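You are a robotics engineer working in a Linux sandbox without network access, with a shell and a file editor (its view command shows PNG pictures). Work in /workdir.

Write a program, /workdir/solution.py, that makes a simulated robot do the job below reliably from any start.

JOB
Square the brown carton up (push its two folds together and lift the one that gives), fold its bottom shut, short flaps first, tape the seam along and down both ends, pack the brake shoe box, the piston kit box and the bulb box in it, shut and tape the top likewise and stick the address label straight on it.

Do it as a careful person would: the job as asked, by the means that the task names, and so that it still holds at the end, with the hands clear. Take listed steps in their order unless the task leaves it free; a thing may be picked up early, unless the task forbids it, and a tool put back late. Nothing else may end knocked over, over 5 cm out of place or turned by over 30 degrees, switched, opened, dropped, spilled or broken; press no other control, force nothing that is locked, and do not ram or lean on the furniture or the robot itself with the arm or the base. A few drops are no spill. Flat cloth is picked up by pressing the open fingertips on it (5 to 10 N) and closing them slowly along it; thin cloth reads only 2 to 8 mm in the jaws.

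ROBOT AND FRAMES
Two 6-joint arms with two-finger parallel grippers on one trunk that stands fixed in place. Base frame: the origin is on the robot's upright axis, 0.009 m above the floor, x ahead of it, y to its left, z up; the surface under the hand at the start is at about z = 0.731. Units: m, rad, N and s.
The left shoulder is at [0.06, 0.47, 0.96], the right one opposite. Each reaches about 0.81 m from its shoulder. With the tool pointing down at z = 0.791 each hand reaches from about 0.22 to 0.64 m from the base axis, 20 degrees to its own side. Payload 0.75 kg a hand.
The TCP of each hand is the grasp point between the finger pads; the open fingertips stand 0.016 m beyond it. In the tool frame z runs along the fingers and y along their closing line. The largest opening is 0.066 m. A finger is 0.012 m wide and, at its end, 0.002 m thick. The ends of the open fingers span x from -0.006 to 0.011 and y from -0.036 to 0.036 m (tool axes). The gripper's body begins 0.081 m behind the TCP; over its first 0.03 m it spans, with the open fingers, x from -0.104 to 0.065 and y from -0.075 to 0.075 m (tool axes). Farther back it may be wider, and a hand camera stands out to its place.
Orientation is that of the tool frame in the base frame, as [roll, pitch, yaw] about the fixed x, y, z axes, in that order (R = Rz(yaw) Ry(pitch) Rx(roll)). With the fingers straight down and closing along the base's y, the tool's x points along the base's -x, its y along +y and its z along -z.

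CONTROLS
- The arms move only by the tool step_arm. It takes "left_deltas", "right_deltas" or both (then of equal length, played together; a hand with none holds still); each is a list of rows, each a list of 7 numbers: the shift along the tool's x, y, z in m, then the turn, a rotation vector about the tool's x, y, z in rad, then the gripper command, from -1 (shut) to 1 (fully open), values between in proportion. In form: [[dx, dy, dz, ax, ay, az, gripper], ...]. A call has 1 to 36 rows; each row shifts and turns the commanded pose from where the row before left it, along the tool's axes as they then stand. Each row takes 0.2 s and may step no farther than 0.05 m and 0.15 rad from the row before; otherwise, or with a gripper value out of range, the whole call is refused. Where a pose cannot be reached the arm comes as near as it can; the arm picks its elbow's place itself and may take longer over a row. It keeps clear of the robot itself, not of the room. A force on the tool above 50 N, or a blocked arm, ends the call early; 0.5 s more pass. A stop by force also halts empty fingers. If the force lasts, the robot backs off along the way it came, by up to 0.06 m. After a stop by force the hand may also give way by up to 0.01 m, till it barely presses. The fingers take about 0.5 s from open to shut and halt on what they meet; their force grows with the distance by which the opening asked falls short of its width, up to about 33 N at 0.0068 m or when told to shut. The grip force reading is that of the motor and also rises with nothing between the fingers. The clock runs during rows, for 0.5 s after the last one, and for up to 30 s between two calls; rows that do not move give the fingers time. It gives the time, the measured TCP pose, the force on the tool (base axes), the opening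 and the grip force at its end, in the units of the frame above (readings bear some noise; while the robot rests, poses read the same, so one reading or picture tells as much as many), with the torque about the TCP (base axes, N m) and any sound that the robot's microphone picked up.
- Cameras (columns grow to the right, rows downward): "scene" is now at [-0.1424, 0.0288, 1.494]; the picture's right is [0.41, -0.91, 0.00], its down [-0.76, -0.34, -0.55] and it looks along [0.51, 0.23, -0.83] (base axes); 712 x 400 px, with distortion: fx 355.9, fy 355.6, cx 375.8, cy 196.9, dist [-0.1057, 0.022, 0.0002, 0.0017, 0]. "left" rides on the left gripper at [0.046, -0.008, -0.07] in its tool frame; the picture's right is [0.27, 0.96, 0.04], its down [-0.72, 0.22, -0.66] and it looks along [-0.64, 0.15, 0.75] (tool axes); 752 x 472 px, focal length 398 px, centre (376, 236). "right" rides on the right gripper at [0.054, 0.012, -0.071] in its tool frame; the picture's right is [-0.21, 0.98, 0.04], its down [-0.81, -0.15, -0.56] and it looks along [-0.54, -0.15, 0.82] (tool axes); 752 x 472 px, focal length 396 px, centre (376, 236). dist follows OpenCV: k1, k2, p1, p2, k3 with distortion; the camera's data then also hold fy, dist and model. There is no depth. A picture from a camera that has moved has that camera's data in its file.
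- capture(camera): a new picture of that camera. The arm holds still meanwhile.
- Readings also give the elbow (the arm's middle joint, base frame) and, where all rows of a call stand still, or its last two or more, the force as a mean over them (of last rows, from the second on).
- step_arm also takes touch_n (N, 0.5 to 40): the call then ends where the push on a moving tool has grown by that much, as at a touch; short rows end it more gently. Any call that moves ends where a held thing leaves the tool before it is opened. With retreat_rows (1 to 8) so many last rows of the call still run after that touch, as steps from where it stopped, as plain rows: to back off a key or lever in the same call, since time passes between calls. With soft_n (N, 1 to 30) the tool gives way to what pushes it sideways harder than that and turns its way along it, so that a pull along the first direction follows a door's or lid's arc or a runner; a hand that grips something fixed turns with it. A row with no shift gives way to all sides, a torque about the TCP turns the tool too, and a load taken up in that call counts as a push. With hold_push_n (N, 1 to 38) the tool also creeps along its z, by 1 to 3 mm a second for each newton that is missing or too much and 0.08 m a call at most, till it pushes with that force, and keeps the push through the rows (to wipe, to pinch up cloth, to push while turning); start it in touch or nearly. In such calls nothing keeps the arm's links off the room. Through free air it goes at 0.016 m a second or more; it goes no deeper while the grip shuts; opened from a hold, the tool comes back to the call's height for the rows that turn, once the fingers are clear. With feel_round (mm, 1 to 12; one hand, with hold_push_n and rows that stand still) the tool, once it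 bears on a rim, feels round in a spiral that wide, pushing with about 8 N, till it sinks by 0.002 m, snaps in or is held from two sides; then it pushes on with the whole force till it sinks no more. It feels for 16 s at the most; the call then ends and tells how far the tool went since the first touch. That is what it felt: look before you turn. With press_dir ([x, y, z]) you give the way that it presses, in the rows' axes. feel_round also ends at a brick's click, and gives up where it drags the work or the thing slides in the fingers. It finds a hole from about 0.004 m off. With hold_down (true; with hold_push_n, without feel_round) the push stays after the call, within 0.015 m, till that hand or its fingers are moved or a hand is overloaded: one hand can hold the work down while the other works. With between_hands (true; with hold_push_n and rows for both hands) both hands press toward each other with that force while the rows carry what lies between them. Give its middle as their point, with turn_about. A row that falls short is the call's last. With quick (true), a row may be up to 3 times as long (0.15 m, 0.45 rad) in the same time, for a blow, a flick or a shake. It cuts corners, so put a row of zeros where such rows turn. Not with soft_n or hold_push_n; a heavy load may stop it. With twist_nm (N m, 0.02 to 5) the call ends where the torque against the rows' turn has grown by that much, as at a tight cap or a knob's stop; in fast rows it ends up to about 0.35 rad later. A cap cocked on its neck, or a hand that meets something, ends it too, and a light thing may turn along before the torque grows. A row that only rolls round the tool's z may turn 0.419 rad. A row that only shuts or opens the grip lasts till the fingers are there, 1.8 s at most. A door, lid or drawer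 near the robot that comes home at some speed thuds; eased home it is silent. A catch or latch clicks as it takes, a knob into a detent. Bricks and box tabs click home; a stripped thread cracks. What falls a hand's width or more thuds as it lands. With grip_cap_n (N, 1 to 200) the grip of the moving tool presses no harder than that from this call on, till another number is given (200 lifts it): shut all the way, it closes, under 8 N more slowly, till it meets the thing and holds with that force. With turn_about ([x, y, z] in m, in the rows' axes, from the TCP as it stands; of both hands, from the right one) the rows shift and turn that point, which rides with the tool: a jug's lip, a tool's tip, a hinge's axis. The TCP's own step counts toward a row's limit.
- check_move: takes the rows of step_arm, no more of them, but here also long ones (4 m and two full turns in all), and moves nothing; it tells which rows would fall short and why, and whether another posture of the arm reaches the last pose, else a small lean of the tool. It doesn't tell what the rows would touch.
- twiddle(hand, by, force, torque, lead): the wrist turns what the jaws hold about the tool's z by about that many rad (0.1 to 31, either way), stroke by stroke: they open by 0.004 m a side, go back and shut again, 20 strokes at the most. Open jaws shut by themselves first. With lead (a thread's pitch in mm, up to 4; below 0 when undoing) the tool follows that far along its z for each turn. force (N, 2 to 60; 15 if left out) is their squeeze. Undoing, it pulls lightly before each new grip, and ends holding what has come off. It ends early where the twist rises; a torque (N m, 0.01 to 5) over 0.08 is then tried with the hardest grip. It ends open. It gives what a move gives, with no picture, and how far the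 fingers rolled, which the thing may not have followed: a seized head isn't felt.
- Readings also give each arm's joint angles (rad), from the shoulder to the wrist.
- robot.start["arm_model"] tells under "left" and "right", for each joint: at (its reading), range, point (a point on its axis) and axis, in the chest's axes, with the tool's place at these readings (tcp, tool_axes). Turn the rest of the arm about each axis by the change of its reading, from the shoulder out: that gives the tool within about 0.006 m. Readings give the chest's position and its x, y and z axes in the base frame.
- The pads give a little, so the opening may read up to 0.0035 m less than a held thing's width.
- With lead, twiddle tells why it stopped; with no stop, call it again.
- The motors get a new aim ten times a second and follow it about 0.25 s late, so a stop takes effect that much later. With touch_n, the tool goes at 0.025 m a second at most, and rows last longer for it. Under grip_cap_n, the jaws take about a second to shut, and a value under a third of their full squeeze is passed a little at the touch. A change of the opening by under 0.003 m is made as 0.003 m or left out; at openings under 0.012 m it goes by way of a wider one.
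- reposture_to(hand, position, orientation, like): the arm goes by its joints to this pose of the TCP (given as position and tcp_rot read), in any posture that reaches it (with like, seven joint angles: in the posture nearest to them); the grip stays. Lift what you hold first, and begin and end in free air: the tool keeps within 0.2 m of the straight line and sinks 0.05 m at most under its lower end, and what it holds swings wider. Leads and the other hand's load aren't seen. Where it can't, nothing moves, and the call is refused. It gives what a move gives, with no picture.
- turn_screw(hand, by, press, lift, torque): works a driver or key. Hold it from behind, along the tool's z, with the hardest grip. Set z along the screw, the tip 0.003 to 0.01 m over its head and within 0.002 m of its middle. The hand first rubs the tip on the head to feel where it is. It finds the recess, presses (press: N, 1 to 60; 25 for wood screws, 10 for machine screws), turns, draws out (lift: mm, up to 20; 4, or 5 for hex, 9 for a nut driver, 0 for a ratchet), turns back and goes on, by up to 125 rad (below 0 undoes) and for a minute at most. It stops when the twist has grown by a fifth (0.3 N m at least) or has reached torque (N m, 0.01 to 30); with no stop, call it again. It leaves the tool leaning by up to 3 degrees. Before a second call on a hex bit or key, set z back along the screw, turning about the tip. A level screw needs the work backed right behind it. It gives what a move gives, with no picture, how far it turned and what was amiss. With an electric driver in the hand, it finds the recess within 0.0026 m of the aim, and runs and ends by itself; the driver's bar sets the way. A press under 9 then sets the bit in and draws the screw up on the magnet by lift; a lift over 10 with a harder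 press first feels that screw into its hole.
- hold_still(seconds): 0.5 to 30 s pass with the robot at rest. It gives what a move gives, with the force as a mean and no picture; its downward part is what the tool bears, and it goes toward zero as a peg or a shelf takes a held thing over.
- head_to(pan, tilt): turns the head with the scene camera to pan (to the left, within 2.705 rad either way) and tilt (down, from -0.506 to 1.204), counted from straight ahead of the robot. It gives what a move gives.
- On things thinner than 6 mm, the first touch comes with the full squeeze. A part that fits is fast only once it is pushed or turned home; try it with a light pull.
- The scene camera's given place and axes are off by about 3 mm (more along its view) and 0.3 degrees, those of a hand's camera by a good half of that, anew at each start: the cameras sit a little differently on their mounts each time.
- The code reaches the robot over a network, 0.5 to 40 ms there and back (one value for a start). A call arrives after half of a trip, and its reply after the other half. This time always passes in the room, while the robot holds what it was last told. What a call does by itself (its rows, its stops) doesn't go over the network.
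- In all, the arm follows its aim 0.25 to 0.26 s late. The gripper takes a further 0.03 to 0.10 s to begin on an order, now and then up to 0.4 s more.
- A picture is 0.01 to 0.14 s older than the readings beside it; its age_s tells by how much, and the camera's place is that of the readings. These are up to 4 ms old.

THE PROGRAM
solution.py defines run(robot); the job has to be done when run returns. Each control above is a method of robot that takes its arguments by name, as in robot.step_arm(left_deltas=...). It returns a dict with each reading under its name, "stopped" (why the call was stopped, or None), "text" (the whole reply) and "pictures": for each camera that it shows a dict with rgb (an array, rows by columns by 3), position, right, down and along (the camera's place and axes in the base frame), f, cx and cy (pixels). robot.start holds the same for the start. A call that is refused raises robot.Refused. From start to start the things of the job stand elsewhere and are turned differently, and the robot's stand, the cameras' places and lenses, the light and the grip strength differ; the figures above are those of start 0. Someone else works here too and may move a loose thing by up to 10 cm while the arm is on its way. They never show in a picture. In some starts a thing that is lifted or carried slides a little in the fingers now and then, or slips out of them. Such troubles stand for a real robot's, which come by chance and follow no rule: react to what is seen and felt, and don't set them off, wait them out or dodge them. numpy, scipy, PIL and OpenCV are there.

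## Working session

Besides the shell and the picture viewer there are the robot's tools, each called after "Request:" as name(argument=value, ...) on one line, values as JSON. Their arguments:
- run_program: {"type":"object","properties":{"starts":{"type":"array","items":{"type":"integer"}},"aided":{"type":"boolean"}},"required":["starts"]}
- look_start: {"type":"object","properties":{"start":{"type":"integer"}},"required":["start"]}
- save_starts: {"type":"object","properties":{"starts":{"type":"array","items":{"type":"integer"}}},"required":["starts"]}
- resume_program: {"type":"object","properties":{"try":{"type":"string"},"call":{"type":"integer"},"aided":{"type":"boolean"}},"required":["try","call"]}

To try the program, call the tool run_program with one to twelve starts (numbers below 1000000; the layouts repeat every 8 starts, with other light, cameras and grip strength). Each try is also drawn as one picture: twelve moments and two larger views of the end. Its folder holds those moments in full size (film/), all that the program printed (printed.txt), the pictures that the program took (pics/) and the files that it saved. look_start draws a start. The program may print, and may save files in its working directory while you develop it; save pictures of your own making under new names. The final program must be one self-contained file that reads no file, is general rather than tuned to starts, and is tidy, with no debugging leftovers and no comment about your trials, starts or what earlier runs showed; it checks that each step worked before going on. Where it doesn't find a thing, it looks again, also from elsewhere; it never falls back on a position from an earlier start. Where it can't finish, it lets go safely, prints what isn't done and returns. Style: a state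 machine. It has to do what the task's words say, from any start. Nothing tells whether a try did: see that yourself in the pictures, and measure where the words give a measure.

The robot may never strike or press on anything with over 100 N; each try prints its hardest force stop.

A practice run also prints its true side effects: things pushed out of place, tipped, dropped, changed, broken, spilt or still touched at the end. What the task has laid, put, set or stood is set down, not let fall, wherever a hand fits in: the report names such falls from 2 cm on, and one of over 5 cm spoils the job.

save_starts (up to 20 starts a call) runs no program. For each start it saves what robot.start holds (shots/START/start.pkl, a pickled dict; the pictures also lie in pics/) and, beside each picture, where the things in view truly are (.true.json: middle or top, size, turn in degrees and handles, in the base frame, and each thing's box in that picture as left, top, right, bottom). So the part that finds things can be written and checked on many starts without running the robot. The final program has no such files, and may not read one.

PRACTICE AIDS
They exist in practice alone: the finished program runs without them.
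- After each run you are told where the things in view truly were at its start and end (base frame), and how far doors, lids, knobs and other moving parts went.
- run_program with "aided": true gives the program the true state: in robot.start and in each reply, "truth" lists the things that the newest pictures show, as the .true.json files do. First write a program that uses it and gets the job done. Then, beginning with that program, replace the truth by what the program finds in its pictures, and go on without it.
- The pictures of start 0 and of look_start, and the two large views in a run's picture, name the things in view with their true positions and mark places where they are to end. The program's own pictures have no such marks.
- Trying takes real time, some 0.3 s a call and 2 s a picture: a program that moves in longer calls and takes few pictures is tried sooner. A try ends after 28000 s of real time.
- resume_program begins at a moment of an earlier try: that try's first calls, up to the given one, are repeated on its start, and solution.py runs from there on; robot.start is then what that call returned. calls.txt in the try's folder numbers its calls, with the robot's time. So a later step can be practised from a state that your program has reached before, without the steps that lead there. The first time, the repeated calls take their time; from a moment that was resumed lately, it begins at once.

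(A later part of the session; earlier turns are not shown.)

```bash
cd /workdir && cat p/a_geom.py p/z_dev.py
```

```text
"""Erects, packs, tapes and labels a carton with two arms. Units: m, rad, N; names ending in _deg hold degrees."""
from collections import Counter
from contextlib import suppress
from dataclasses import dataclass, replace
from functools import cache

import cv2
import numpy as np
from scipy.ndimage import gaussian_filter1d, map_coordinates, maximum_filter1d
from scipy.optimize import minimize
from scipy.spatial import ConvexHull
from scipy.spatial.transform import Rotation

# ---------------------------------------------------------------- geometry

rad, deg, sin, cos, norm = np.radians, np.degrees, np.sin, np.cos, np.linalg.norm
X, Y, Z = np.eye(3)


def vec(*values):
    return np.array(values, float)


def unit(v):
    return v / norm(v)


def turn(axis, angle):
    x, y, z = axis
    k = np.array([[0, -z, y], [z, 0, -x], [-y, x, 0]])
    return np.eye(3) + sin(angle) * k + (1 - cos(angle)) * k @ k


def from_rotvec(v):
    angle = norm(v)
    return turn(v / angle, angle) if angle > 1e-12 else np.eye(3)


def to_rotvec(R):
    return Rotation.from_matrix(R).as_rotvec()


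def wrap(angle, period=2 * np.pi):
    return (angle + period / 2) % period - period / 2


def heading(v):
    return np.arctan2(v[1], v[0])


def level(angle):
    return vec(cos(angle), sin(angle), 0)


def axes(z, x):
    """Tool axes with the fingers along z and the camera on the side of x."""
    z = unit(z)
    x = unit(x - z * (x @ z))
    return np.column_stack([x, np.cross(z, x), z])


def dipped(direction, dip_deg):
    """A level direction, tipped downward."""
    return direction * cos(rad(dip_deg)) - Z * sin(rad(dip_deg))


def mix(a, b, s):
    return [x + (y - x) * s for x, y in zip(a, b)]


@dataclass
class Pose:
    """A frame in the base frame; for a hand, gap is the opening of its jaws (None leaves them)."""
    p: np.ndarray
    R: np.ndarray
    gap: float = None

    def at(self, x, y, z):
        return self.p + self.R @ vec(x, y, z)

    def __matmul__(self, local):
        return replace(local, p=self.at(*local.p), R=self.R @ local.R)

    def inverse(self):
        return Pose(-self.R.T @ self.p, self.R.T)

    def moved(self, shift):
        return replace(self, p=self.p + shift)

    def back(self, distance):
        return self.moved(-self.R[:, 2] * distance)

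    def toward(self, other, s):
        return Pose(self.p + (other.p - self.p) * s, self.R @ from_rotvec(to_rotvec(self.R.T @ other.R) * s), other.gap)


def nudge(change, pivot=np.zeros(3)):
    """A shift by change[:3] and a turn about a pivot by change[3:]."""
    R = from_rotvec(change[3:])
    return Pose(change[:3] + pivot - R @ pivot, R)


def fingertips(point, R, gap=None, x=0.004, y=0.0):
    """The hand pose that puts the spot (x, y) of the fingers' end plane on a point."""
    return Pose(point - R @ vec(x, y, 0.016), R, gap)


class Trouble(Exception):
    """A step did not work."""


def require(condition, trouble):
    if not condition:
        raise Trouble(trouble)


# ---------------------------------------------------------------- arms

HANDS = ('left', 'right')
SIDE = {'left': -1.0, 'right': 1.0}
SHOULDER = {'left': vec(0.06, 0.47, 0.96), 'right': vec(0.06, -0.47, 0.96)}
UPPER_ARM, FOREARM, HAND, ELBOW_CRANK = 0.30586, 0.3, 0.19974, 0.196
JOINT_LOW = vec(-3.054, -1.815, 0.035, -3.054, -1.8326, -3.054)
JOINT_HIGH = vec(3.054, 1.2217, 3.1067, 3.054, 2.199, 3.054)
JOINT_FRICTION, FRICTION_PER_SAG = vec(0.0026, 0.0055, 0.0035, 0.0018, 0.0034, 0.0036), vec(0, 0.57, 0.6, 0.2, 0, 0)
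JOINT_SAG, LOAD_SAG = vec(0, 0.05, 0.021, 0.11, 0.07, 0), vec(0, 0.0057, 0.0027, 0.019, 0.0095, 0.057)
JOINT_STIFFNESS = vec(160, 280, 330, 40, 160, 20)
WIDE = 0.066


def forward(hand, q):
    s = SIDE[hand]
    base = turn(Z, s * q[0])
    forearm = base @ turn(Y, q[1] + q[2])
    R = forearm @ turn(Z, s * q[3]) @ turn(Y, q[4]) @ turn(Z, s * q[5])
    upper = base @ vec(sin(q[1] + ELBOW_CRANK), 0, cos(q[1] + ELBOW_CRANK))
    return Pose(SHOULDER[hand] + upper * UPPER_ARM + forearm[:, 2] * FOREARM + R[:, 2] * HAND, R)


def joint_torques(hand, q, lever, force):
    """The torques that exert a force at a point given in the tool's axes."""
    point = forward(hand, q).at(*lever)
    return np.array([force @ (forward(hand, q + step).at(*lever) - point) for step in np.eye(6) * 1e-5]) / 1e-5


def spare_reach(hand, pose):
    return UPPER_ARM + FOREARM - norm(pose.at(0, 0, -HAND) - SHOULDER[hand])


def postures(hand, pose):
    """The two sets of joint angles that reach a pose: wrist bent one way or the other."""
    require(spare_reach(hand, pose) > 0, f'the {hand} hand cannot reach that far')
    s, wrist = SIDE[hand], pose.at(0, 0, -HAND) - SHOULDER[hand]
    bend = np.arccos((wrist @ wrist - UPPER_ARM ** 2 - FOREARM ** 2) / (2 * UPPER_ARM * FOREARM))
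    lift = np.arctan2(norm(wrist[:2]), wrist[2]) - np.arctan2(FOREARM * sin(bend), UPPER_ARM + FOREARM * cos(bend))
    M = (turn(Z, heading(wrist)) @ turn(Y, lift + bend)).T @ pose.R
    arm = [s * heading(wrist), lift - ELBOW_CRANK, bend + ELBOW_CRANK]
    a, b, c = s * heading(M[:, 2]), np.arccos(np.clip(M[2, 2], -1, 1)), s * np.arctan2(M[2, 1], -M[2, 0])
    return vec(*arm, a, b, c), vec(*arm, wrap(a + np.pi), -b, wrap(c + np.pi))


def joint_room(q):
    return np.min(np.minimum(q - JOINT_LOW, JOINT_HIGH - q))


def joint_path(hand, q, poses):
    path = []
    for pose in poses:
        q = q + min((wrap(option - q) for option in postures(hand, pose)), key=lambda change: np.abs(change).sum())
        path.append(q)


def best_posture(hand, poses):
    """Joint angles at the first pose from which the others are followed farthest from the joints' ends."""
    poses = poses[:1] + [a.toward(b, s / 6) for a, b in zip(poses, poses[1:]) for s in range(1, 7)]

    def merit(q):
        return min(joint_room(joint_path(hand, q, poses)), 0.5) - 0.05 * abs(q[3])
    return max(postures(hand, poses[0]), key=merit)


class Arms:
    """Moves both arms, allowing for friction, sag, the offsets of the joints' readings and how each arm sits on the trunk."""

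    def __init__(self, robot):
        self.robot = robot
        self.reply = robot.start
        self.offset, self.lead = ({hand: np.zeros(6) for hand in HANDS} for _ in range(2))
        self.seat = {hand: nudge(np.zeros(6)) for hand in HANDS}
        self.aim = {hand: self.joints(hand) for hand in HANDS}
        self.sent = {hand: forward(hand, self.reading(hand)) for hand in HANDS}
        self.gap = {hand: WIDE for hand in HANDS}
        self.load = {hand: (np.zeros(3), 0) for hand in HANDS}

    def reading(self, hand):
        return np.delete(self.reply[hand + '_joint angles'], 2)

    def joints(self, hand):
        return self.reading(hand) + self.offset[hand]

    def pose(self, hand):
        return self.seat[hand] @ forward(hand, self.joints(hand))

    def goal(self, hand):
        return self.seat[hand] @ forward(hand, self.aim[hand])

    def path(self, hand, poses):
        return joint_path(hand, self.aim[hand], [self.seat[hand].inverse() @ pose for pose in poses])

    def solids(self, hand):
        return [solid(self.seat[hand], 0, 1, part) for part in arm_solids(hand, self.joints(hand), self.width(hand))]

    def lag(self, hand):
        """How far the hand stays behind its goal, as when it presses on something."""
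        return self.goal(hand).p - self.pose(hand).p

    def width(self, hand):
        return self.reply[hand + '_gripper_width']

    def pressing(self, hand, pose, force, point=None):
        """The goal at which the soft arm, stopped at that pose, presses with that force at a point."""
        q = self.path(hand, [pose])[0]
        lever = vec(0.004, 0, 0.016) if point is None else pose.R.T @ (point - pose.p)
        return replace(self.seat[hand] @ forward(hand, q + joint_torques(hand, q, lever, force) / JOINT_STIFFNESS), gap=pose.gap)

    def sag(self, hand, q):
        lever, weight = self.load[hand]
        return JOINT_SAG * joint_torques(hand, q, (0, 0, -0.14), Z) + LOAD_SAG * joint_torques(hand, q, lever, Z * weight)

    def command(self, hand):
        """The joint readings to ask for so that the arm comes to rest on its aim."""
        asked = self.aim[hand] - self.offset[hand] + self.lead[hand] + self.sag(hand, self.aim[hand])
        return np.clip(asked, JOINT_LOW + 0.02, JOINT_HIGH - 0.02)

    def reposture(self, hand, q):
        """Goes to joint angles by the robot's own planner, which also sets the commanded pose outright."""
        self.aim[hand], self.lead[hand] = q, np.zeros(6)
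        asked = self.command(hand)
        pose = self.sent[hand] = forward(hand, asked)
        self.reply = self.robot.reposture_to(hand=hand, position=pose.p.tolist(), like=np.insert(asked, 2, 0).tolist(),
                                             orientation=Rotation.from_matrix(pose.R).as_euler('xyz').tolist())

    def take_up(self, hand):
        """Takes up the command where the arm stands."""
        try:
            self.reposture(hand, self.joints(hand))
        except self.robot.Refused:
            self.sent[hand] = forward(hand, self.reading(hand))

    def follow(self, paths, gaps=None, **options):
        """Plays joint paths of equal length."""
        rows = {hand: [] for hand in paths}
        for i in range(min(map(len, paths.values()))):
            goals, pieces = {}, 1
            for hand, path in paths.items():
                friction = JOINT_FRICTION + FRICTION_PER_SAG * np.abs(self.sag(hand, path[i]))
                pull = self.lead[hand] + (path[i] - self.aim[hand]) * friction / 0.001
                self.lead[hand], self.aim[hand] = np.clip(pull, -friction, friction), path[i]
                if gaps and gaps[hand][i] is not None:
                    self.gap[hand] = gaps[hand][i]
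                a, b = self.sent[hand], forward(hand, self.command(hand))
                pieces = max(pieces, 1 + int(max(norm(b.p - a.p) / 0.045, norm(to_rotvec(a.R.T @ b.R)) / 0.14)))
                goals[hand] = b
            for hand, goal in goals.items():
                for left in range(pieces, 0, -1):
                    a, b = self.sent[hand], self.sent[hand].toward(goal, 1 / left)
                    row = [*a.R.T @ (b.p - a.p), *to_rotvec(a.R.T @ b.R), min(1, 2 * self.gap[hand] / WIDE - 1)]
                    rows[hand].append([float(value) for value in row])
                    self.sent[hand] = b
        count = min(map(len, rows.values()))
        for part in np.array_split(np.arange(count), -(-count // 36)):
            deltas = {hand + '_deltas': [rows[hand][i] for i in part] for hand in rows}
            self.reply = self.robot.step_arm(**deltas, **options)
            stopped = self.reply['stopped']
            if stopped or 'out of reach' in self.reply['text']:
                for hand in rows:
                    self.take_up(hand)
                require(not stopped, stopped)
                return

    def swing(self, **targets):
        """Moves through free air by the joints. A target is joint angles, a pose, or a list of the poses to come."""
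        ends, count = {}, 1
        for hand, target in targets.items():
            target = [target] if isinstance(target, Pose) else target
            if isinstance(target, list):
                self.gap[hand] = self.gap[hand] if target[0].gap is None else target[0].gap
                target = best_posture(hand, [self.seat[hand].inverse() @ pose for pose in target])
            start = self.aim[hand]
            if start[4] * target[4] < 0:
                straight, bend = start + (target - start) * start[4] / (start[4] - target[4]), np.eye(6)[4] * np.sign(start[4]) * 0.2
                self.swing(**{hand: straight + bend})
                self.reposture(hand, straight - bend)
            change = np.abs(target - self.aim[hand]) / vec(0.07, 0.08, 0.1, 0.13, 0.13, 0.13)
            ends[hand], count = target, max(count, 1 + int(change.max()))
        shares = [*np.arange(1, count + 1) / (count + 0.3), 1, 1]
        self.follow({hand: [self.aim[hand] + (end - self.aim[hand]) * s for s in shares] for hand, end in ends.items()})

    def sweep(self, poses_at, count, rest=1, **options):
        """Follows poses_at(s), a pose for each moving hand, as s goes from 0 to 1."""
        steps = [poses_at(min(1, i / count)) for i in range(1, count + rest + 1)]
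        poses = {hand: [step[hand] for step in steps] for hand in steps[0]}
        self.follow({hand: self.path(hand, poses[hand]) for hand in poses},
                    {hand: [pose.gap for pose in poses[hand]] for hand in poses}, **options)

    def line(self, step=0.02, left=None, right=None, **options):
        ends = {hand: (self.goal(hand), pose) for hand, pose in zip(HANDS, (left, right)) if pose}
        count = 1 + int(max(max(norm(b.p - a.p) / step, norm(to_rotvec(a.R.T @ b.R)) / 0.08) for a, b in ends.values()))
        self.sweep(lambda s: {hand: a.toward(b, s) for hand, (a, b) in ends.items()}, count, **options)

    def jaws(self, hand, gap, force=200):
        self.load[hand] = (np.zeros(3), 0)
        self.follow({hand: [self.aim[hand]] * 4}, {hand: [gap] * 4}, grip_cap_n=force)
        return self.width(hand)

    def withdraw(self, hand, back, clear):
        """Draws a hand back along its fingers and up toward a clear height, as far as it reaches."""
        start = self.pose(hand).back(back)
        for share in (0, 0.5, 1):
            pose = start.moved(Z * share * max(0, clear - start.p[2]))
            if room(hand, pose, []) > 0:
                self.line(0.012, **{hand: pose})


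import pickle, base64, traceback, time, zlib
np.set_printoptions(precision=4,suppress=True,linewidth=200)
DEVOFF={0:[[0.32,0,-0.45,-0.54,1.11,-2.83],[-1.31,-0.1,-0.1,3.11,0.6,-1.52]],3:[[0.56,-0.14,0.57,-0.97,-1.76,-2.38],[0.9,-0.33,0.94,-0.86,-3.14,3.08]]}
def log(*a):
    with open('log.txt','a') as f: print(*a,file=f)
I_=lambda v:','.join(str(int(round(x))) for x in v)
class Spy:
    def __init__(s,robot): s.r=robot;s.start=robot.start;s.Refused=robot.Refused;s.n=DEV['call'];s.shots=[];s.T={};s.seen={};s.moved=set();s.saves=[];s.trace=[];s.job=None;s.snd=[]
    def __getattr__(s,name):
        def f(**k):
            r=getattr(s.r,name)(**k);s.n+=1
            if name=='capture':
                a=s.job.arms;p=dict(r['pictures'][k['camera']]);p['rgb']=cv2.imencode('.png',p['rgb'])[1].ravel()
                s.shots.append(dict(cam=k['camera'],tag=s.job.state,pic=p,off=dict(a.offset),seat=plain(a.seat),err=dict(s.job.eyes.mount_error),job=plain({k:v for k,v in s.job.__dict__.items() if k not in('arms','eyes')}),r={k:v for k,v in {**a.reply,**r}.items() if k not in('pictures','truth')},truth=r.get('truth'),n=s.n))
                s.seen={t['name'].replace('brown carton ',''):t for t in r.get('truth') or []};s.T.update(s.seen)
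            else:
                s.moved|={h for h in HANDS if h+'_deltas' in k}
                s.trace.append((s.n,s.job.state,{h:(s.job.arms.aim[h]-s.job.arms.offset[h],s.job.arms.command(h),s.job.arms.lead[h],0,h+'_deltas' in k) for h in HANDS},{k:v for k,v in r.items() if k not in('pictures','truth')}))
                if r.get('stopped'): log('  STOP',s.n,r['stopped'])
                s.snd+=[l[7:] for l in r['text'].split('\n') if l.startswith('heard')]
                ex=[l for l in r['text'].split('\n') if not any(k in l for k in('time_s','_position','tcp_rot','_force','mean force','torque:','gripper_w','joint angles','elbow:','chest','head pan','joints allow','stops so','stopped in','heard'))]
                if ex and name!='check_move': log('  note',s.n,ex)
            return r
        return f
def note(tag='',cam='scene',*more):
    a=SPY.job.arms;T=SPY.seen if cam=='' else {}
    if cam and DEV['pics']: SPY.capture(camera=cam);SPY.shots[-1]['tag']=tag;T=SPY.seen
    log(' ',f'[{len(SPY.shots)-1}]' if cam is not None else '',tag,*[f"{h[0]}({I_(a.pose(h).p*1000)}) lag({I_(a.lag(h)*1000)}) F({I_(a.reply[h+'_force'])}) w{a.width(h)*1000:.0f}" for h in HANDS if h in SPY.moved],'|',
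        *['sq%.0f'%(180-t['now'] if 'back' in n else t['now']) for n,t in T.items() if 'wall' in n][:1],*sorted(f"{''.join(w[0] for w in n.split()[1::-1])}{t['now']:.0f}" for n,t in T.items() if 'flap' in n and abs(t['now'])>1.5 and not(SPY.job.upright and 'bottom' in n and t['now']>88)),
        *[f"{n[:3]}({I_(vec(*T[n]['centre'])*1000)}){T[n].get('yaw',0):.0f}/{T[n].get('tilt','')}" for n in DEV['watch'] if n in T],*pivot(T),*SPY.snd,*more);SPY.moved=set();SPY.snd=[]
def pivot(T):
    a=SPY.job.arms;t=T.get('red tape gun')
    if t and a.load['right'][1]:
        h=(a.pose('right')@GUN_GRIP.inverse()).R.T@(vec(*t['centre'])-vec(*t['handles'][0]));yield 'droop%.0f'%deg(np.arctan2(-h[2],h[0]))
def seen(g,f,share,*more):
    SPY.shots[-1].update(guess=plain(g),found=plain(f),tag='look '+f.name)
    note(f"look {f.name[:5]}({I_([*f.p*1000,deg(heading(f.R[:,0]))])}) by({I_([*(f.p-g.p)[:2]*1000,deg(wrap(heading(f.R[:,0])-heading(g.R[:,0])))])}) {I_(deg(np.ravel(f.shape)))} {share:.2f}",'',*more)
TAPE=[]
def checkpoint(job):
    if TAPE: log('  roll',*TAPE);TAPE.clear()
    d={k:v for k,v in job.__dict__.items() if k not in('arms','eyes')}
    SPY.saves.append((job.state,SPY.n,pickle.dumps((plain(d),plain({k:v for k,v in job.arms.__dict__.items() if k not in('robot','reply')}),plain({k:v for k,v in job.eyes.__dict__.items() if k not in('robot','arms')}),SPY.T)),{k:v for k,v in job.arms.reply.items() if k!='pictures'}))
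    log(f"== {len(SPY.saves)-1} {job.state} call {SPY.n} t={job.arms.reply['time_s']:.0f}")
    if len(SPY.saves)>DEV['count'] or sum(job.troubles.values())>DEV['troubles'] or (len(SPY.saves)>1 and job.state==DEV['stop']): raise KeyboardInterrupt
def plain(v):
    if hasattr(v,'__dataclass_fields__'): return ('@',type(v).__name__,plain(v.__dict__))
    if isinstance(v,dict): return {k:plain(x) for k,x in v.items()}
    return [plain(x) for x in v] if isinstance(v,list) else v
def rich(v):
    if isinstance(v,tuple) and len(v)==3 and isinstance(v[0],str) and v[0]=='@': return globals()[v[1]](**rich(v[2]))
    if isinstance(v,dict): return {k:rich(x) for k,x in v.items()}
    return [rich(x) for x in v] if isinstance(v,list) else v
def run(robot):
    global SPY
    SPY=Spy(robot);job=SPY.job=Job(SPY)
    if DEV['saved']:
        a,b,c,SPY.T=pickle.loads(base64.b64decode(DEV['saved']));job.__dict__.update(rich(a));job.arms.__dict__.update(rich(b));job.eyes.__dict__.update(rich(c))
    if DEV['state']: job.state=DEV['state']
    job.troubles=Counter()
    try: job.run()
    except KeyboardInterrupt: pass
    except Exception: log(traceback.format_exc()[-700:]);print('EXCEPTION')
    pickle.dump(SPY.shots,open('log.pkl','wb'));pickle.dump((SPY.saves,SPY.trace),open('saves.pkl','wb'))
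```

```bash
cd /workdir && cat p/b_things.py p/c_eyes.py
```

```text
# ---------------------------------------------------------------- the things, as sets of convex solids

LENGTH, WIDTH, HEIGHT, CARD, FLAP = 0.22, 0.15, 0.101, 0.004, 0.0755
NEAR, RIGHT, FAR, LEFT = range(4)
LYING, STANDING, UPRIGHT = WIDTH / 2 + CARD, HEIGHT / 2 + FLAP, (HEIGHT + CARD) / 2

GUN_PIVOT, GUN_PICK = vec(-0.069, -0.017, 0), Pose(vec(-0.072, -0.017, -0.014), np.diag([1.0, -1, -1]))
GUN_GRIP = nudge(vec(-0.004, 0, 0, 0, rad(15), 0), GUN_PIVOT) @ GUN_PICK
GUN_ROLLER, ROLLER_RADIUS, GUN_THICKNESS = vec(0.141, -0.05, 0), 0.0125, 0.058
GUN_BALANCE, GUN_WEIGHT = vec(0.035, 0.01, 0), 3.5

LABEL_LENGTH, LABEL_WIDTH, FEEDER_HEIGHT = 0.114, 0.076, 0.0755

BROWN, ORANGE, WHITE = vec(1, 0, -1), vec(0.5, -0.2, -0.3), vec(0.1, 0.1, 0.1)
BLUE, RED, YELLOW = vec(-0.6, 0, 0.6), vec(0.6, -0.9, 0.3), vec(0, 0.6, -0.6)
BOXES = {'brake shoe box': (BLUE, vec(0.115, 0.055, 0.042)), 'piston kit box': (RED, vec(0.075, 0.055, 0.045)),
         'bulb box': (YELLOW, vec(0.075, 0.038, 0.038))}

CUBE = np.array([(x, y, z) for x in (-0.5, 0.5) for y in (-0.5, 0.5) for z in (-0.5, 0.5)])
HANDLE = np.vstack([CUBE * (vec(0.1205, 0.0148, 0.026) + axis * 0.007) for axis in (X, Y, Z)])
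DECK = vec(-0.13, 0, 0.54) + CUBE * (0.6, 1.2, 0.6)
DRUM = np.array([level(angle) / 2 + Z * z for angle in np.arange(24) * np.pi / 12 for z in (-0.5, 0.5)])
FINGER = np.array([(x, y, z) for z, xs, thickness in ((16, (-4, 11), 2), (-30, (-17, 24), 20), (-52, (-25, 30), 24), (-79, (-17, 24), 24))
                   for x in xs for y in (0, thickness)]) / 1000
MOTOR = np.array([(x, y, z) for x, z in ((-100, -98), (-117, -126), (-74, -146), (-38, -140), (-38, -120)) for y in (-25, 25)]) / 1000


def solid(frame, middle, size, form=CUBE):
    return frame.p + (middle + form * size) @ frame.R.T


def hand_solids(pose, gap):
    fingers = [solid(pose, Y * side * gap / 2, (1, side, 1), FINGER) for side in (-1, 1)]
    return fingers + [solid(pose, (0.004, 0, -0.092), (0.041, 0.15, 0.025)), solid(pose, (0.045, 0, -0.084), (0.041, 0.042, 0.022)),
                      solid(pose, 0, 1, MOTOR), solid(pose, (-0.005, 0, -0.165), (0.066, 0.06, 0.14))]


@cache
def hand_points(gap):
    """Spots along the edges of a hand, in its own axes."""
    faces = np.vstack([part[ConvexHull(part).simplices] for part in hand_solids(Pose(np.zeros(3), np.eye(3)), gap)])
    return np.unique(np.linspace(faces, np.roll(faces, 1, 1), 9).reshape(-1, 3).round(4), axis=0)


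def arm_solids(hand, q, gap):
    base = turn(Z, SIDE[hand] * q[0])
    upper = Pose(SHOULDER[hand], base @ turn(Y, q[1] + ELBOW_CRANK))
    lower = Pose(upper.at(0, 0, UPPER_ARM), base @ turn(Y, q[1] + q[2]))
    return hand_solids(forward(hand, q), gap) + [solid(link, Z * 0.14, (0.07, 0.08, 0.36)) for link in (lower, upper)]


def distance(points, block):
    """How near the points come to a solid made from CUBE; below zero if one is inside."""
    edges = block[[4, 2, 1]] - block[0]
    lengths = norm(edges, axis=1)
    beyond = np.abs((points - block.mean(0)) @ edges.T) / lengths - lengths / 2
    return np.min(norm(np.maximum(beyond, 0), axis=1) + np.minimum(beyond.max(1), 0))


def room(hand, pose, blocks):
    """The least of a hand pose's margins: to the end of its reach, to its joints' ends and to the blocks."""
    reach = spare_reach(hand, pose) - 0.008
    if reach <= 0:
        return reach
    points = solid(pose, 0, 1, hand_points(round(pose.gap or 0, 3)))
    return min(reach, max(map(joint_room, postures(hand, pose))) / 6, *(distance(points, block) for block in (DECK, *blocks)))


def roomiest(hand, poses, blocks, enough=0.008):
    """The first of the poses that has enough room, or else the one with the most."""
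    return max(poses, key=lambda pose: min(room(hand, pose, blocks), enough))


@dataclass
class Thing:
    p: np.ndarray
    R: np.ndarray
    shape: np.ndarray = 0.0
    name: str = ''
    at = Pose.at
    surround, print_size, likeness, turn_deg = 13, 0, 0.55, 45
    spread = (0.02, 0.02, 0, 0.2)

    def varied(self, change):
        """The thing shifted by change[:3], turned by change[3] and reshaped by the rest."""
        return replace(self, p=self.p + change[:3], R=turn(Z, change[3]) @ self.R, shape=self.shape + change[4:] if len(change) > 4 else self.shape)

    def near(self, other, within, within_deg):
        return norm(self.p - other.p) < within and self.R[:, 0] @ other.R[:, 0] > cos(rad(within_deg))

    def blocks(self):
        """The room that the hands keep out of."""
        return self.solids()


@dataclass
class Carton(Thing):
    """p is the tube's middle; R has x along the long walls and z toward the end that is worked on.

    shape holds the angle between the walls, those of the four flaps at that end and that of the other end's near flap."""
    name: str = 'carton'
    colour = BROWN
    spread = (0.02, 0.02, 0, 0.2, 0.1, 0.15, 0.15, 0.15, 0.15, 0.04)

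    def wall(self, side):
        """The middle of a wall, with x along it and y inward."""
        along = (X, level(self.shape[0]), -X, -level(self.shape[0]))
        R = self.R @ turn(Z, heading(along[side]))
        return Pose(self.p + self.R @ along[side - 1] * (WIDTH, LENGTH)[side % 2] / 2 - R[:, 1] * CARD / 2, R)

    def flap(self, side, angle, end=1):
        """The middle of a flap's crease, with z along the flap as it stands at that angle."""
        wall = self.wall(side)
        return Pose(wall.at(0, 0, end * (HEIGHT / 2 - CARD * (side % 2))), wall.R @ turn(X, -end * angle))

    def varied(self, change):
        """As the angle between the walls changes, the near wall stays where it is."""
        moved, reshaped = super().varied(change[:4]), super().varied(change)
        return replace(reshaped, p=reshaped.p + moved.wall(NEAR).p - reshaped.wall(NEAR).p)

    def flap_deg(self, side):
        return deg(self.shape[1 + side])

    def folded(self, *flaps_deg):
        return replace(self, shape=vec(self.shape[0], *rad(flaps_deg), self.shape[5]))

    def corners(self):
        """Its corners as they bear on the table: each flap either straight or shut."""
        return np.vstack(replace(self, shape=vec(self.shape[0], *np.pi / 2 * (self.shape[1:] > 1))).solids())

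    def sprung_back(self):
        return self.folded(*np.minimum(deg(self.shape[1:5]), (48, 88, 0.55 * self.flap_deg(FAR) if self.flap_deg(FAR) > 60 else 50, 88)))

    def lid(self):
        """The middle of the seam once the flaps are shut."""
        return Pose(self.at(0, 0, (HEIGHT + CARD) / 2), self.R)

    def solids(self):
        panels = []
        for side, length in enumerate((LENGTH, WIDTH) * 2):
            panels.append(solid(self.wall(side), 0, (length, CARD, HEIGHT - 2 * CARD * (side % 2))))
            for end, angle in ((1, self.shape[1 + side]), (-1, np.pi / 2 if self.shape[5] > 1 else self.shape[5] * (side == NEAR))):
                panels.append(solid(self.flap(side, angle, end), Z * end * FLAP / 2, (length - 0.0063, CARD, FLAP)))
        return panels

    def blocks(self):
        corners = (np.vstack(self.solids()) - self.p) @ self.R
        return [solid(self, (corners.max(0) + corners.min(0)) / 2, np.ptp(corners, axis=0))]


class Box(Thing):
    """p is the middle of its foot; shape is its size over the usual one."""
    surround, likeness, turn_deg = 7, 0.72, 90
    spread = (0.01, 0.01, 0, 0.2, 0.04)

    @property
    def colour(self):
        return BOXES[self.name][0]

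    @property
    def size(self):
        return BOXES[self.name][1] * self.shape

    @property
    def hold(self):
        """The fingertips' distance from its end and top and the hand's dip with which both fit in the carton and it hangs level."""
        return (0.044, 0.012, 70) if self.size[0] > 0.1 else (0.036, 0.016, 65)

    def solids(self):
        return [solid(self, Z * self.size[2] / 2, self.size)]

    def patches(self, eye):
        """How much colour its parts add: its top and its front bear white letters and a white band."""
        parts = [(1, (0, 0, 0.5), (1, 1, 1)), (-1, (0, -0.2, 1), (1, 0.38, 0)), (-0.3, (0, 0.23, 1), (0.88, 0.26, 0))]
        if (eye - self.p) @ self.R[:, 1] < -self.size[1] / 2:
            parts += [(-1, (0, -0.5, 0.3), (1, 0, 0.38)), (-0.3, (0, -0.5, 0.73), (0.88, 0, 0.26))]
        return [(shade, solid(self, 0.98 * self.size * middle, 0.98 * self.size * size)) for shade, middle, size in parts]


@dataclass
class Gun(Thing):
    """Lies on its side, with x from the handle toward the roller."""
    name: str = 'tape gun'
    colour, likeness, turn_deg = ORANGE, 0.65, 180

    def solids(self):
        return [solid(self, (-0.088, -0.017, 0), 1, HANDLE), solid(self, (0.036, 0.0105, 0.001), (0.107, 0.107, 0.048), DRUM)]

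    def blocks(self):
        parts = (-0.088, -0.017, 0.13, 0.022), (0.036, 0.01, 0.106, 0.07), (0.036, 0.01, 0.07, 0.106), (0.11, -0.03, 0.085, 0.065)
        return [solid(self, (x, y, 0), (length, width, GUN_THICKNESS)) for x, y, length, width in parts]


class HeldGun(Gun):
    """shape is the angle by which it has swivelled in the jaws."""
    spread = (0.1,)

    def varied(self, change):
        pose = Pose(self.p, self.R) @ swivel(change[0])
        return replace(self, p=pose.p, R=pose.R, shape=self.shape + change[0])


def swivel(angle):
    return nudge(vec(0, 0, 0, 0, angle, 0), GUN_PIVOT)


@dataclass
class Label(Thing):
    """x runs along it, away from the end that hangs over the feeder."""
    name: str = 'label'
    colour, surround, print_size = WHITE, 61, 0.008

    def solids(self):
        return [solid(self, 0, (LABEL_LENGTH, LABEL_WIDTH, 0))]

    def blocks(self):
        parts = (0.0265, 0.118, 0.12), (0, LABEL_LENGTH, LABEL_WIDTH)
        return [solid(self, (x, 0, -FEEDER_HEIGHT / 2), (length, width, FEEDER_HEIGHT)) for x, length, width in parts]


# ---------------------------------------------------------------- eyes

CAMERAS = ('left', 'right', 'scene')
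OFFSET_SPREAD = vec(0.008, 0.007, 0.005, 0.04, 0.04, 0.04)
SEAT_SPREAD = vec(0.004, 0.004, 0.001, 0.006, 0.006, 0.001)
MOUNT_SPREAD = np.outer([0.5, 0.5, 1.3], [0.002, 0.002, 0.004, 0.004, 0.004, 0.004])


class View:
    """A picture and the place that it was taken from."""

    def __init__(self, name, picture, arms, mount_error):
        self.name, self.tints = name, {}
        self.rgb = cv2.GaussianBlur(np.asarray(picture['rgb'], np.float32), (0, 0), 0.6)
        self.lens = np.array([[picture['f'], 0, picture['cx'] - 0.5], [0, picture.get('fy', picture['f']), picture['cy'] - 0.5], [0, 0, 1]])
        self.distortion = vec(*picture.get('dist', [0] * 5))
        self.given = Pose(vec(*picture['position']), np.column_stack([picture[axis] for axis in ('right', 'down', 'along')]))
        self.reading = arms.reading(name) if name in HANDS else None
        self.place(arms, mount_error)
        self.blind = np.zeros(self.rgb.shape[:2], np.uint8)
        for hand in HANDS:
            self.ignore(arms.solids(hand)[:2 if hand == name else None], 17 if name in HANDS else 5)

    def place(self, arms, mount_error):
        name, self.camera = self.name, self.given @ nudge(mount_error)
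        if name in HANDS:
            self.camera = arms.seat[name] @ forward(name, self.reading + arms.offset[name]) @ forward(name, self.reading).inverse() @ self.camera

    def project(self, points):
        x, y, z = ((points - self.camera.p) @ self.camera.R).T
        x, y = x / np.maximum(z, 0.002), y / np.maximum(z, 0.002)
        k1, k2, p1, p2, k3 = self.distortion
        r = np.minimum(x * x + y * y, 2.0)
        gain = 1 + r * (k1 + r * (k2 + r * k3)) + 2 * (p1 * y + p2 * x)
        return np.stack([x * gain + p2 * r, y * gain + p1 * r], -1) * self.lens.diagonal()[:2] + self.lens[:2, 2]

    def on_level(self, pixel, z):
        flat = cv2.undistortPoints(vec(*pixel).reshape(1, 1, 2), self.lens, self.distortion).ravel()
        ray = self.camera.R @ vec(*flat, 1)
        return self.camera.p + ray * (z - self.camera.p[2]) / ray[2]

    def cover(self, solids):
        mask = np.zeros_like(self.blind)
        for corners in solids:
            if np.max((corners - self.camera.p) @ self.camera.R[:, 2]) > 0:
                cv2.fillConvexPoly(mask, cv2.convexHull(np.int32(self.project(corners).clip(-2e4, 2e4).round())), 1)
        return mask

    def ignore(self, solids, margin=5):
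        self.blind |= cv2.dilate(self.cover(solids), np.ones((margin, margin)))

    def tint(self, thing):
        """How much of a thing's colour each pixel has, measured against the light around it, with its print filled in."""
        if thing.name not in self.tints:
            tint = np.float32(self.rgb @ thing.colour) / (cv2.blur(self.rgb.sum(2), (thing.surround, thing.surround)) + 30)
            span = 1 + 2 * int(thing.print_size * self.lens[0, 0] / norm(thing.p - self.camera.p) / 2)
            self.tints[thing.name] = cv2.morphologyEx(tint, cv2.MORPH_CLOSE, cv2.getStructuringElement(cv2.MORPH_ELLIPSE, (span, span)))
        return self.tints[thing.name]

    def outline(self, solids):
        """Spots on the solids' outline, as weights of their corners, with the outward normals in the picture."""
        corners = np.vstack(solids)
        weights, normals, hulls = [np.zeros((0, len(corners)))], [np.zeros((0, 2))], []
        for own in np.split(np.eye(len(corners)), np.cumsum([len(part) for part in solids])[:-1]):
            if np.min((own @ corners - self.camera.p) @ self.camera.R[:, 2]) < 0.01:
                continue
            own = own[cv2.convexHull(np.float32(self.project(own @ corners)), returnPoints=False).ravel()]
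            pixels, sides = self.project(own @ corners), []
            for a, b, start, step in zip(own, np.roll(own, -1, 0), pixels, np.roll(pixels, -1, 0) - pixels):
                normal, count = vec(step[1], -step[0]) / (norm(step) + 1e-9), min(30, round(norm(step) / 3))
                sides.append([*normal, normal @ start])
                weights.append(a + np.outer(np.arange(0.5, count) / max(count, 1), b - a))
                normals.append(np.tile(normal, (count, 1)))
            hulls.append(np.array(sides))
        weights, normals = np.vstack(weights), np.vstack(normals)
        pixels = self.project(weights @ corners)
        free = sample(self.blind, pixels, order=0, cval=1) == 0
        for sides in hulls:
            for out in (0.4, 2.5):
                free &= np.max((pixels + normals * out) @ sides[:, :2].T - sides[:, 2], axis=1) > 0
        return weights[free], normals[free]

    def edges(self, thing, reach):
        """Pairs spots on a thing's outline with the pixels within reach at which its colour ends."""
        solids = thing.solids()
        weights, normals = self.outline(solids)
        pixels, steps = self.project(weights @ np.vstack(solids)), np.arange(-reach - 3, reach + 3.1, 0.5)
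        lines = pixels[:, None] + normals[:, None] * steps[:, None]
        drop = -gaussian_filter1d(sample(self.tint(thing), lines, order=1, mode='nearest'), 2, order=1, mode='nearest')
        hidden = maximum_filter1d(sample(self.blind, lines, order=0, cval=1), 9) > 0
        peak = (drop >= maximum_filter1d(drop, 3)) & (drop > 0.005) & ~hidden & (np.abs(steps) <= reach)
        merit = peak * (np.minimum(drop, 0.016) + 0.2 * drop) * (1 - 0.4 * (steps / reach) ** 2)
        rows = np.flatnonzero(peak.any(1))
        best = merit[rows].argmax(1)
        before, top, after = (drop[rows, best + i] for i in (-1, 0, 1))
        out = steps[best] + 0.25 * (before - after) / (before - 2 * top + after - 1e-9)
        return Edges(self, weights[rows], normals[rows], pixels[rows] + normals[rows] * out[:, None], len(pixels))


@dataclass
class Edges:
    view: View
    weights: np.ndarray
    normals: np.ndarray
    pixels: np.ndarray
    sought: int

    def misfit(self, corners):
        return np.sum((self.view.project(self.weights @ corners) - self.pixels) * self.normals, axis=1)


def sample(image, pixels, **options):
    return map_coordinates(image, [pixels[..., 1], pixels[..., 0]], **options)


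def solve(misfit, x, scale):
    """Figures of unit spread that leave the least misfit, where strays well beyond scale count for little."""
    start = misfit(x)
    slope = np.column_stack([misfit(x + step) - start for step in np.eye(len(x)) * 1e-3]) * 1e3
    step = np.zeros(len(x))
    for _ in range(12):
        weighted = slope.T / (scale ** 2 + (start + slope @ step) ** 2)
        step = -np.linalg.solve(weighted @ slope + np.eye(len(x)), weighted @ start + x)
    return x + step


def search(view, thing, turns_deg, radius):
    """The thing moved to where, within a radius, its shape stands out best in its colour."""
    seen = np.float32(1 - view.blind)
    tint = np.clip(view.tint(thing), 0, 0.16) * seen
    zone = cv2.erode(view.cover([solid(Pose(thing.p, np.eye(3)), 0, (2 * radius, 2 * radius, 0), DRUM)]), None)
    best, found = -np.inf, thing
    for angle in rad(turns_deg):
        turned = thing.varied(vec(0, 0, 0, angle))
        inside = view.cover(turned.solids())
        whole = cv2.dilate(inside, np.ones((11, 11)))
        x, y, width, height = cv2.boundingRect(whole)
        if not width:
            continue
        means = []
        for part, unseen in ((inside, 0), (whole - inside, 0.08)):
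            kernel = np.float32(part[y:y + height, x:x + width]) / part.sum()
            total, share = (cv2.filter2D(image, -1, kernel, borderType=cv2.BORDER_CONSTANT) for image in (tint, seen))
            means.append((total + unseen * 0.2 * (1 - share)) / (0.2 + 0.8 * share))
        contrast = np.where(zone, means[0] - means[1], -np.inf)
        row, column = np.unravel_index(contrast.argmax(), contrast.shape)
        if contrast[row, column] > best:
            shift = vec(column - x - width // 2, row - y - height // 2)
            best, found = contrast[row, column], replace(turned, p=view.on_level(view.project(thing.p) + shift, thing.p[2]))
    return found


def refine(view, thing, *more_views):
    """Fits a thing's outline to pictures, and gives the share of the outline that is found there."""
    if isinstance(thing, Box):
        return match(view, thing)
    basis = np.diag(thing.spread)[np.nonzero(thing.spread)]
    x = np.zeros(len(basis))

    def misfit(values):
        corners = np.vstack(thing.varied(values @ basis).solids())
        return np.concatenate([edges.misfit(corners) for edges in found])

    for close, distant in ((20, 8), (14, 6), (8, 4), (4, 2.5), (4, 2.5)):
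        found = [each.edges(thing.varied(x @ basis), close if each.name in HANDS else distant) for each in (view, *more_views)]
        x = solve(misfit, x, (close if view.name in HANDS else distant) / 4)
    return thing.varied(x @ basis), np.sum(np.abs(misfit(x)) < (2.5 if view.name in HANDS else 1.25)) / max(20, sum(edges.sought for edges in found))


def match(view, box):
    """Fits a box's print to a picture, either way round, and gives how well the two agree."""
    stride = 3 if view.name in HANDS else 1
    window = view.cover([solid(box, Z * 0.02, box.size + (0.06, 0.06, 0))]) > view.blind
    pixels = np.argwhere(window[::stride, ::stride])[:, ::-1] * stride
    if len(pixels) < 200:
        return box, 0.0
    tint = sample(cv2.blur(view.tint(box), (stride, stride)), pixels, order=0)
    tint = np.maximum(tint, np.median(tint))

    def placed(values):
        return replace(box, shape=1.0).varied(np.insert(values, 2, 0) * box.spread)

    def unlikeness(values):
        picture = np.zeros(len(pixels))
        for shade, corners in placed(values).patches(view.camera.p):
            sides = ConvexHull(view.project(corners), qhull_options='QJ').equations
            picture += shade * np.clip(0.5 - np.max(sides[:, :2] @ pixels.T + sides[:, 2:], axis=0) / (2 + stride), 0, 1)
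        picture -= picture.mean()
        return 0.001 * values[3] ** 2 - picture @ tint / (norm(picture) * norm(tint - tint.mean()) + 1e-9)

    starts = [vec(0, 0, angle / box.spread[3], 0) + np.eye(5, 4) - 0.2 for angle in (0, np.pi)]
    best = min((minimize(unlikeness, start[0], method='Nelder-Mead', options={'initial_simplex': start, 'xatol': 0.02}) for start in starts), key=lambda fit: fit.fun)
    return placed(best.x), -best.fun


def locate(view, thing):
    """Seeks a thing on the part of the table around the place where it is thought to be."""
    thing = search(view, thing, range(-thing.turn_deg, thing.turn_deg + 1, 15), 0.29)
    return refine(view, search(view, thing, range(-9, 10, 3), 0.04))


def table_edge(view, middle):
    """A frame on the table's front edge with x inward: the line across which the top's colour ends."""
    def colours(points):
        pixels = view.project(points.reshape(-1, 3))
        return np.stack([sample(plane, pixels, order=1) for plane in view.rgb.transpose(2, 0, 1)], -1), sample(view.blind, pixels, order=0) == 0

    rgb, seen = colours(middle + np.mgrid[-0.05:0.1:0.01, -0.35:0.35:0.01, 0:1].T)
    top = np.median(rgb[seen], axis=0)
    strip = np.mgrid[-0.0225:0.025:0.005, -0.35:0.3:0.02, 0:1].T.reshape(-1, 3)

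    def contrast(frame):
        rgb, seen = colours(solid(frame, 0, 1, strip))
        return np.sum(np.sign(strip[:, 0]) * seen * (np.exp(-(norm(rgb / top - 1, axis=1) / 0.4) ** 2) - 0.5))
    return max((Pose(middle - X * away, turn(Z, angle)) for away in np.arange(0.06, 0.24, 0.005) for angle in rad(range(-30, 31, 2))), key=contrast)


def tape_runs(view, start, end, across):
    """Whether a line is taped all along: the tape is much less blue than the card beside it."""
    points = np.linspace(start, end, 2 + int(norm(end - start) / 0.006))[:, None] + np.linspace(-0.05, 0.05, 21)[:, None] * across
    pixels = view.project(points.reshape(-1, 3))
    red, blue = (sample(view.rgb[..., plane], pixels, order=1).reshape(-1, 21) for plane in (0, 2))
    paleness = blue / (red + 1)
    share = np.median(paleness[:, 8:13], axis=1) / np.median(paleness[:, np.r_[:3, -3:0]])
    log('  tape', I_(share * 100))  #D
    return np.all(share < 0.85)


class Eyes:
    def __init__(self, robot, arms):
        self.robot, self.arms = robot, arms
        self.mount_error = {camera: np.zeros(6) for camera in CAMERAS}

    def view(self, camera='scene'):
        self.arms.reply = {**self.arms.reply, **self.robot.capture(camera=camera)}
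        return View(camera, self.arms.reply['pictures'][camera], self.arms, self.mount_error[camera])

    def face(self, point=None, attempt=0):
        """Turns the head to a point, or straight ahead."""
        self.arms.reply = self.robot.head_to(pan=0.0 if point is None else float(heading(point)), tilt=(0.95, 0.85, 1.05)[attempt % 3])

    def find_carton(self, view):
        carton = Carton(vec(0.42, -0.08, 0.745), np.column_stack([-Y, Z, -X]), rad([2, 0, 0, 0, 0, 0]))
        found, share = locate(view, carton)
        return found.varied(vec(0, 0, 0, 0, *carton.shape - found.shape))

    def follow(self, *guesses, camera='scene', masks=()):
        """The guess that fits best, as it stands now; what is not where it was is sought, also with the head turned."""
        thing = guesses[0]
        for attempt in range(3 if camera == 'scene' else 1):
            if attempt:
                self.face(thing.p, attempt)
            view = self.view(camera)
            view.ignore(masks, 3)
            fits = [(*refine(view, guess), guess) for guess in guesses]
            if max(fit[1] for fit in fits) < 0.85:
                fits += [(*locate(view, guess), guess) for guess in guesses]
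            found, share, _ = max(fits, key=lambda fit: fit[1] - 2 * min(0.06, norm(fit[0].p - fit[2].p)) * (len(guesses) > 1))
            seen(thing, found, share)  #D
            if attempt:
                self.face()
            if share > thing.likeness:
                return found
        raise Trouble(f'the {thing.name} is not to be seen as it should stand')

    def confirm(self, thing, camera='scene', within=0.01):
        """Makes sure, just before a touch, that nobody has moved the thing, and gives it as seen now."""
        found, share = refine(self.view(camera), thing)
        seen(thing, found, share, 'confirm')  #D
        require(share > 0.8 * thing.likeness and norm(found.p - thing.p) < within, f'the {thing.name} has moved')
        return found

    def find_rest(self, carton):
        """The table's front edge, the gun, the label and the boxes; each is masked once it is found."""
        middle, masks, things = vec(*carton.p[:2], carton.wall(NEAR).p[2] - CARD / 2), carton.solids(), []
        for guess in (Gun(middle + vec(0.03, -0.35, GUN_THICKNESS / 2), np.eye(3)),
                      *[Box(middle + vec(0.05, 0.3, 0), np.eye(3), 1.0, name) for name in BOXES],
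                      Label(middle + vec(0.2, 0.33, FEEDER_HEIGHT), np.eye(3))):
            things.append(self.follow(guess, masks=masks))
            masks += things[-1].blocks()
        view = self.view()
        view.ignore([*masks, DECK + Z * 0.05])
        return table_edge(view, middle), things[0], things[-1], things[1:-1]

    def calibrate(self, views, carton):
        """Finds the errors of the arms and cameras and the flat carton's place that explain all the views."""
        arms, found = self.arms, []
        asked = {hand: arms.aim[hand] - arms.offset[hand] for hand in HANDS}
        spread = np.r_[OFFSET_SPREAD, OFFSET_SPREAD, SEAT_SPREAD, SEAT_SPREAD, MOUNT_SPREAD.ravel(), 0.02, 0.02, 0.015, 0.05]

        def assume(values):
            errors = (values * spread)[:-4].reshape(-1, 6)
            arms.offset, self.mount_error = dict(zip(HANDS, errors)), dict(zip(CAMERAS, errors[4:]))
            arms.seat = {hand: nudge(error, SHOULDER[hand]) for hand, error in zip(HANDS, errors[2:])}
            for view in views:
                view.place(arms, self.mount_error[view.name])
            return carton.varied((values * spread)[-4:])

        def misfits(values):
            corners = np.vstack(assume(values).solids())
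            return [edges.misfit(corners) for edges in found]

        x = np.zeros(len(spread))
        for reach in (50, 30, 16, 8, 4, 2):
            moved = assume(x)
            found = [view.edges(moved, reach if view.name in HANDS else min(reach, 8)) for view in views]
            x = solve(lambda values: np.concatenate(misfits(values)), x, reach / 3)
        shares = [np.sum(np.abs(misfit) < 1.5) / max(20, edges.sought) for misfit, edges in zip(misfits(x), found)]
        arms.aim = {hand: asked[hand] + arms.offset[hand] for hand in HANDS}
        return assume(x), shares
```

```bash
cd /workdir && cat LS LG LT; ls runs | tail -12; grep -n "roll " runs/107_start2[579]/log.txt runs/109*/log.txt | cut -c1-700
```

```text
#!/bin/bash
# one-line summaries: troubles and last state
for d in runs/$1*; do echo "$(basename $d): $(grep '^==' $d/log.txt | tail -1)"; grep -n 'TROUBLE\|STOP\|  note \|Error\|crack\|thud' $d/log.txt | sed 's/ l(.*|/ |/' | cut -c1-200; done
#!/bin/bash
# LG run from_idx to_idx [width]: log between save indices
awk -v a=$2 -v b=$3 '/^== /{i=$2} i>=a&&i<=b' runs/$1/log.txt | sed -E 's/ F\([^)]*\)//g; s/ ?add\([^)]*\)[^ ]*//; s/ [lr]\(3(2[89]|3[012]),-?3(4[89]|5[012]),11[12].\) lag\([^)]*\) w[0-9]+//g; s/ call [0-9]+ t=[0-9]+//' | cut -c1-${4:-220}
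#!/bin/bash
for r in "$@"; do echo $r; ./LG $r 0 99 600 | grep -E "  roll|  tape|\] (beside|righted)|look tape \([0-9]+,-?[0-9]+,(9|10)" | sed -E 's/^  tape ([0-9]+),([0-9]+,){20,}([0-9]+)$/top \1..\3/; s/.*(beside|righted).*(droop[-0-9]+).*/\2/; s/.*look tape \([^)]*\) by\([^)]*\) ([-0-9]+ 0\.[0-9]+).*/seen \1/' | tr '\n' ' ' | sed -E 's/ (droop[-0-9]+ droop)/\n\1/g'; echo; done
102_start28
102_start29
103_start25
104_start27
105_start25
106_start25
107_start25
107_start27
107_start29
107_start30
108_start27
109_start27
runs/107_start25/log.txt:69:  roll 142,-41>1,1,-2 126,-41>-1,-1,1 126,-38>-2,-1,-1 126,-22>-6,-3,-3r 126,-3>-7,-3,-4 128,20>-6,-2,0 103,20>-3,1,0 101,12>-3,2,-2r 88,20>-4,1,0 86,12>-2,-3,-2r 70,12>3,-2,-3 0,12>2,1,-2rr -60,12>3,0,-4rr -103,12>2,0,-4r -132,12>-5,0,-5 -132,-13>-3,0,-2 -126,-13>5,3,3 -126,-16>9,0,1r -126,-31>12,-3,-2 -126,-50>13,-5,-3 -126,-50>14,0,5s -152,-50>13,0,-2 -166,60>16,1,0 100,100>17,2,1
runs/107_start25/log.txt:193:  roll 142,-41>-1,-1,-4 126,-41>-1,0,-1 126,-38>-1,-2,-2 126,-22>-2,-2,-3 126,-3>-5,-2,-3r 128,20>-6,-1,-1 103,20>-3,1,1 101,12>-1,0,-2r 88,20>-3,0,-2 86,12>-1,0,-2r 70,12>3,1,-2 0,12>3,0,-2rr -60,12>4,1,-3rr -103,12>4,-1,-5r -132,12>-6,-2,-8r -132,-13>-5,-2,-5 -126,-13>6,-1,-13r -126,-16>12,-5,-26 -126,-31>14,-5,-18 -126,-50>16,-3,0 -126,-50>17,0,4s -152,-50>19,0,-4 -166,60>16,1,-2 100,100>14,0,1
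runs/107_start27/log.txt:69:  roll 142,-41>0,2,-1 126,-41>0,0,-2r 126,-38>-1,0,-3 126,-22>-2,-1,-3r 126,-3>-2,-1,-4r 128,20>-3,-1,1 103,20>-1,1,0 101,12>2,3,4r 88,20>-2,1,6 86,12>1,1,4r 70,12>3,2,3 0,12>3,2,3rr -60,12>4,0,2r -103,12>3,-1,0 -132,12>-3,-3,-6s -132,-13>0,0,-2 -126,-13>4,2,-12 -126,-16>7,0,-18 -126,-31>12,-2,-7 -126,-50>15,-4,-2 -126,-50>15,2,4 -152,-50>15,0,0 -166,60>15,1,0 100,100>15,1,0
runs/107_start29/log.txt:69:  roll 142,-41>1,0,-2 126,-41>-3,-1,0 126,-38>-4,-1,-2 126,-22>-5,-1,-4r 126,-3>-6,-2,-4r 128,20>-7,2,-1 103,20>-3,0,1 101,12>-1,1,1r 88,20>-3,1,3 86,12>-1,1,1r 70,12>0,0,0 0,12>2,2,0rr -60,12>2,1,-1rr -103,12>2,0,-3rr -132,12>-3,0,-5 -132,-13>-4,0,-2 -126,-13>5,4,0 -126,-16>7,2,1r -126,-31>9,-1,-1 -126,-50>9,-4,-2 -126,-50>12,2,5 -152,-50>8,0,-2 -166,60>8,0,1s 100,100>8,0,-1
runs/107_start29/log.txt:193:  roll 142,-41>-1,-1,-4 126,-41>-2,-1,1r 126,-38>-2,-1,-1 126,-22>-4,-2,-3r 126,-3>-7,-2,-2 128,20>-7,-1,0 103,20>-3,1,0 101,12>0,1,-1r 88,20>-2,0,-2 86,12>-1,1,-2r 70,12>4,1,-3 0,12>2,1,-2rr -60,12>3,-1,-3rr -103,12>4,-2,-6rr -132,12>-8,-3,-8 -132,-13>-6,-1,-5 -126,-13>5,2,-9 -126,-16>9,-2,-13r -126,-31>13,-1,0r -126,-50>15,-4,-1sr -126,-50>13,1,4s -152,-50>16,0,-5 -166,60>15,-1,-2 100,100>14,0,-2
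runs/109_start27/log.txt:9:  roll 142,-41>1,1,0 126,-41>0,0,-2r 126,-38>0,-1,-3 126,-22>-2,-2,-3 126,-3>-2,-1,-4r 128,20>-3,0,0r 103,20>-1,1,-1 101,12>1,2,3r 88,20>-1,0,5 86,12>2,1,3r 70,12>4,1,3 0,12>5,2,3rr -60,12>5,0,2rr -103,12>5,-2,0r -132,12>-2,-1,-5r -132,-13>-1,1,-3 -126,-13>5,1,-11r -126,-16>9,-1,-20r -126,-31>16,-2,-11 -126,-50>21,-5,-1
```

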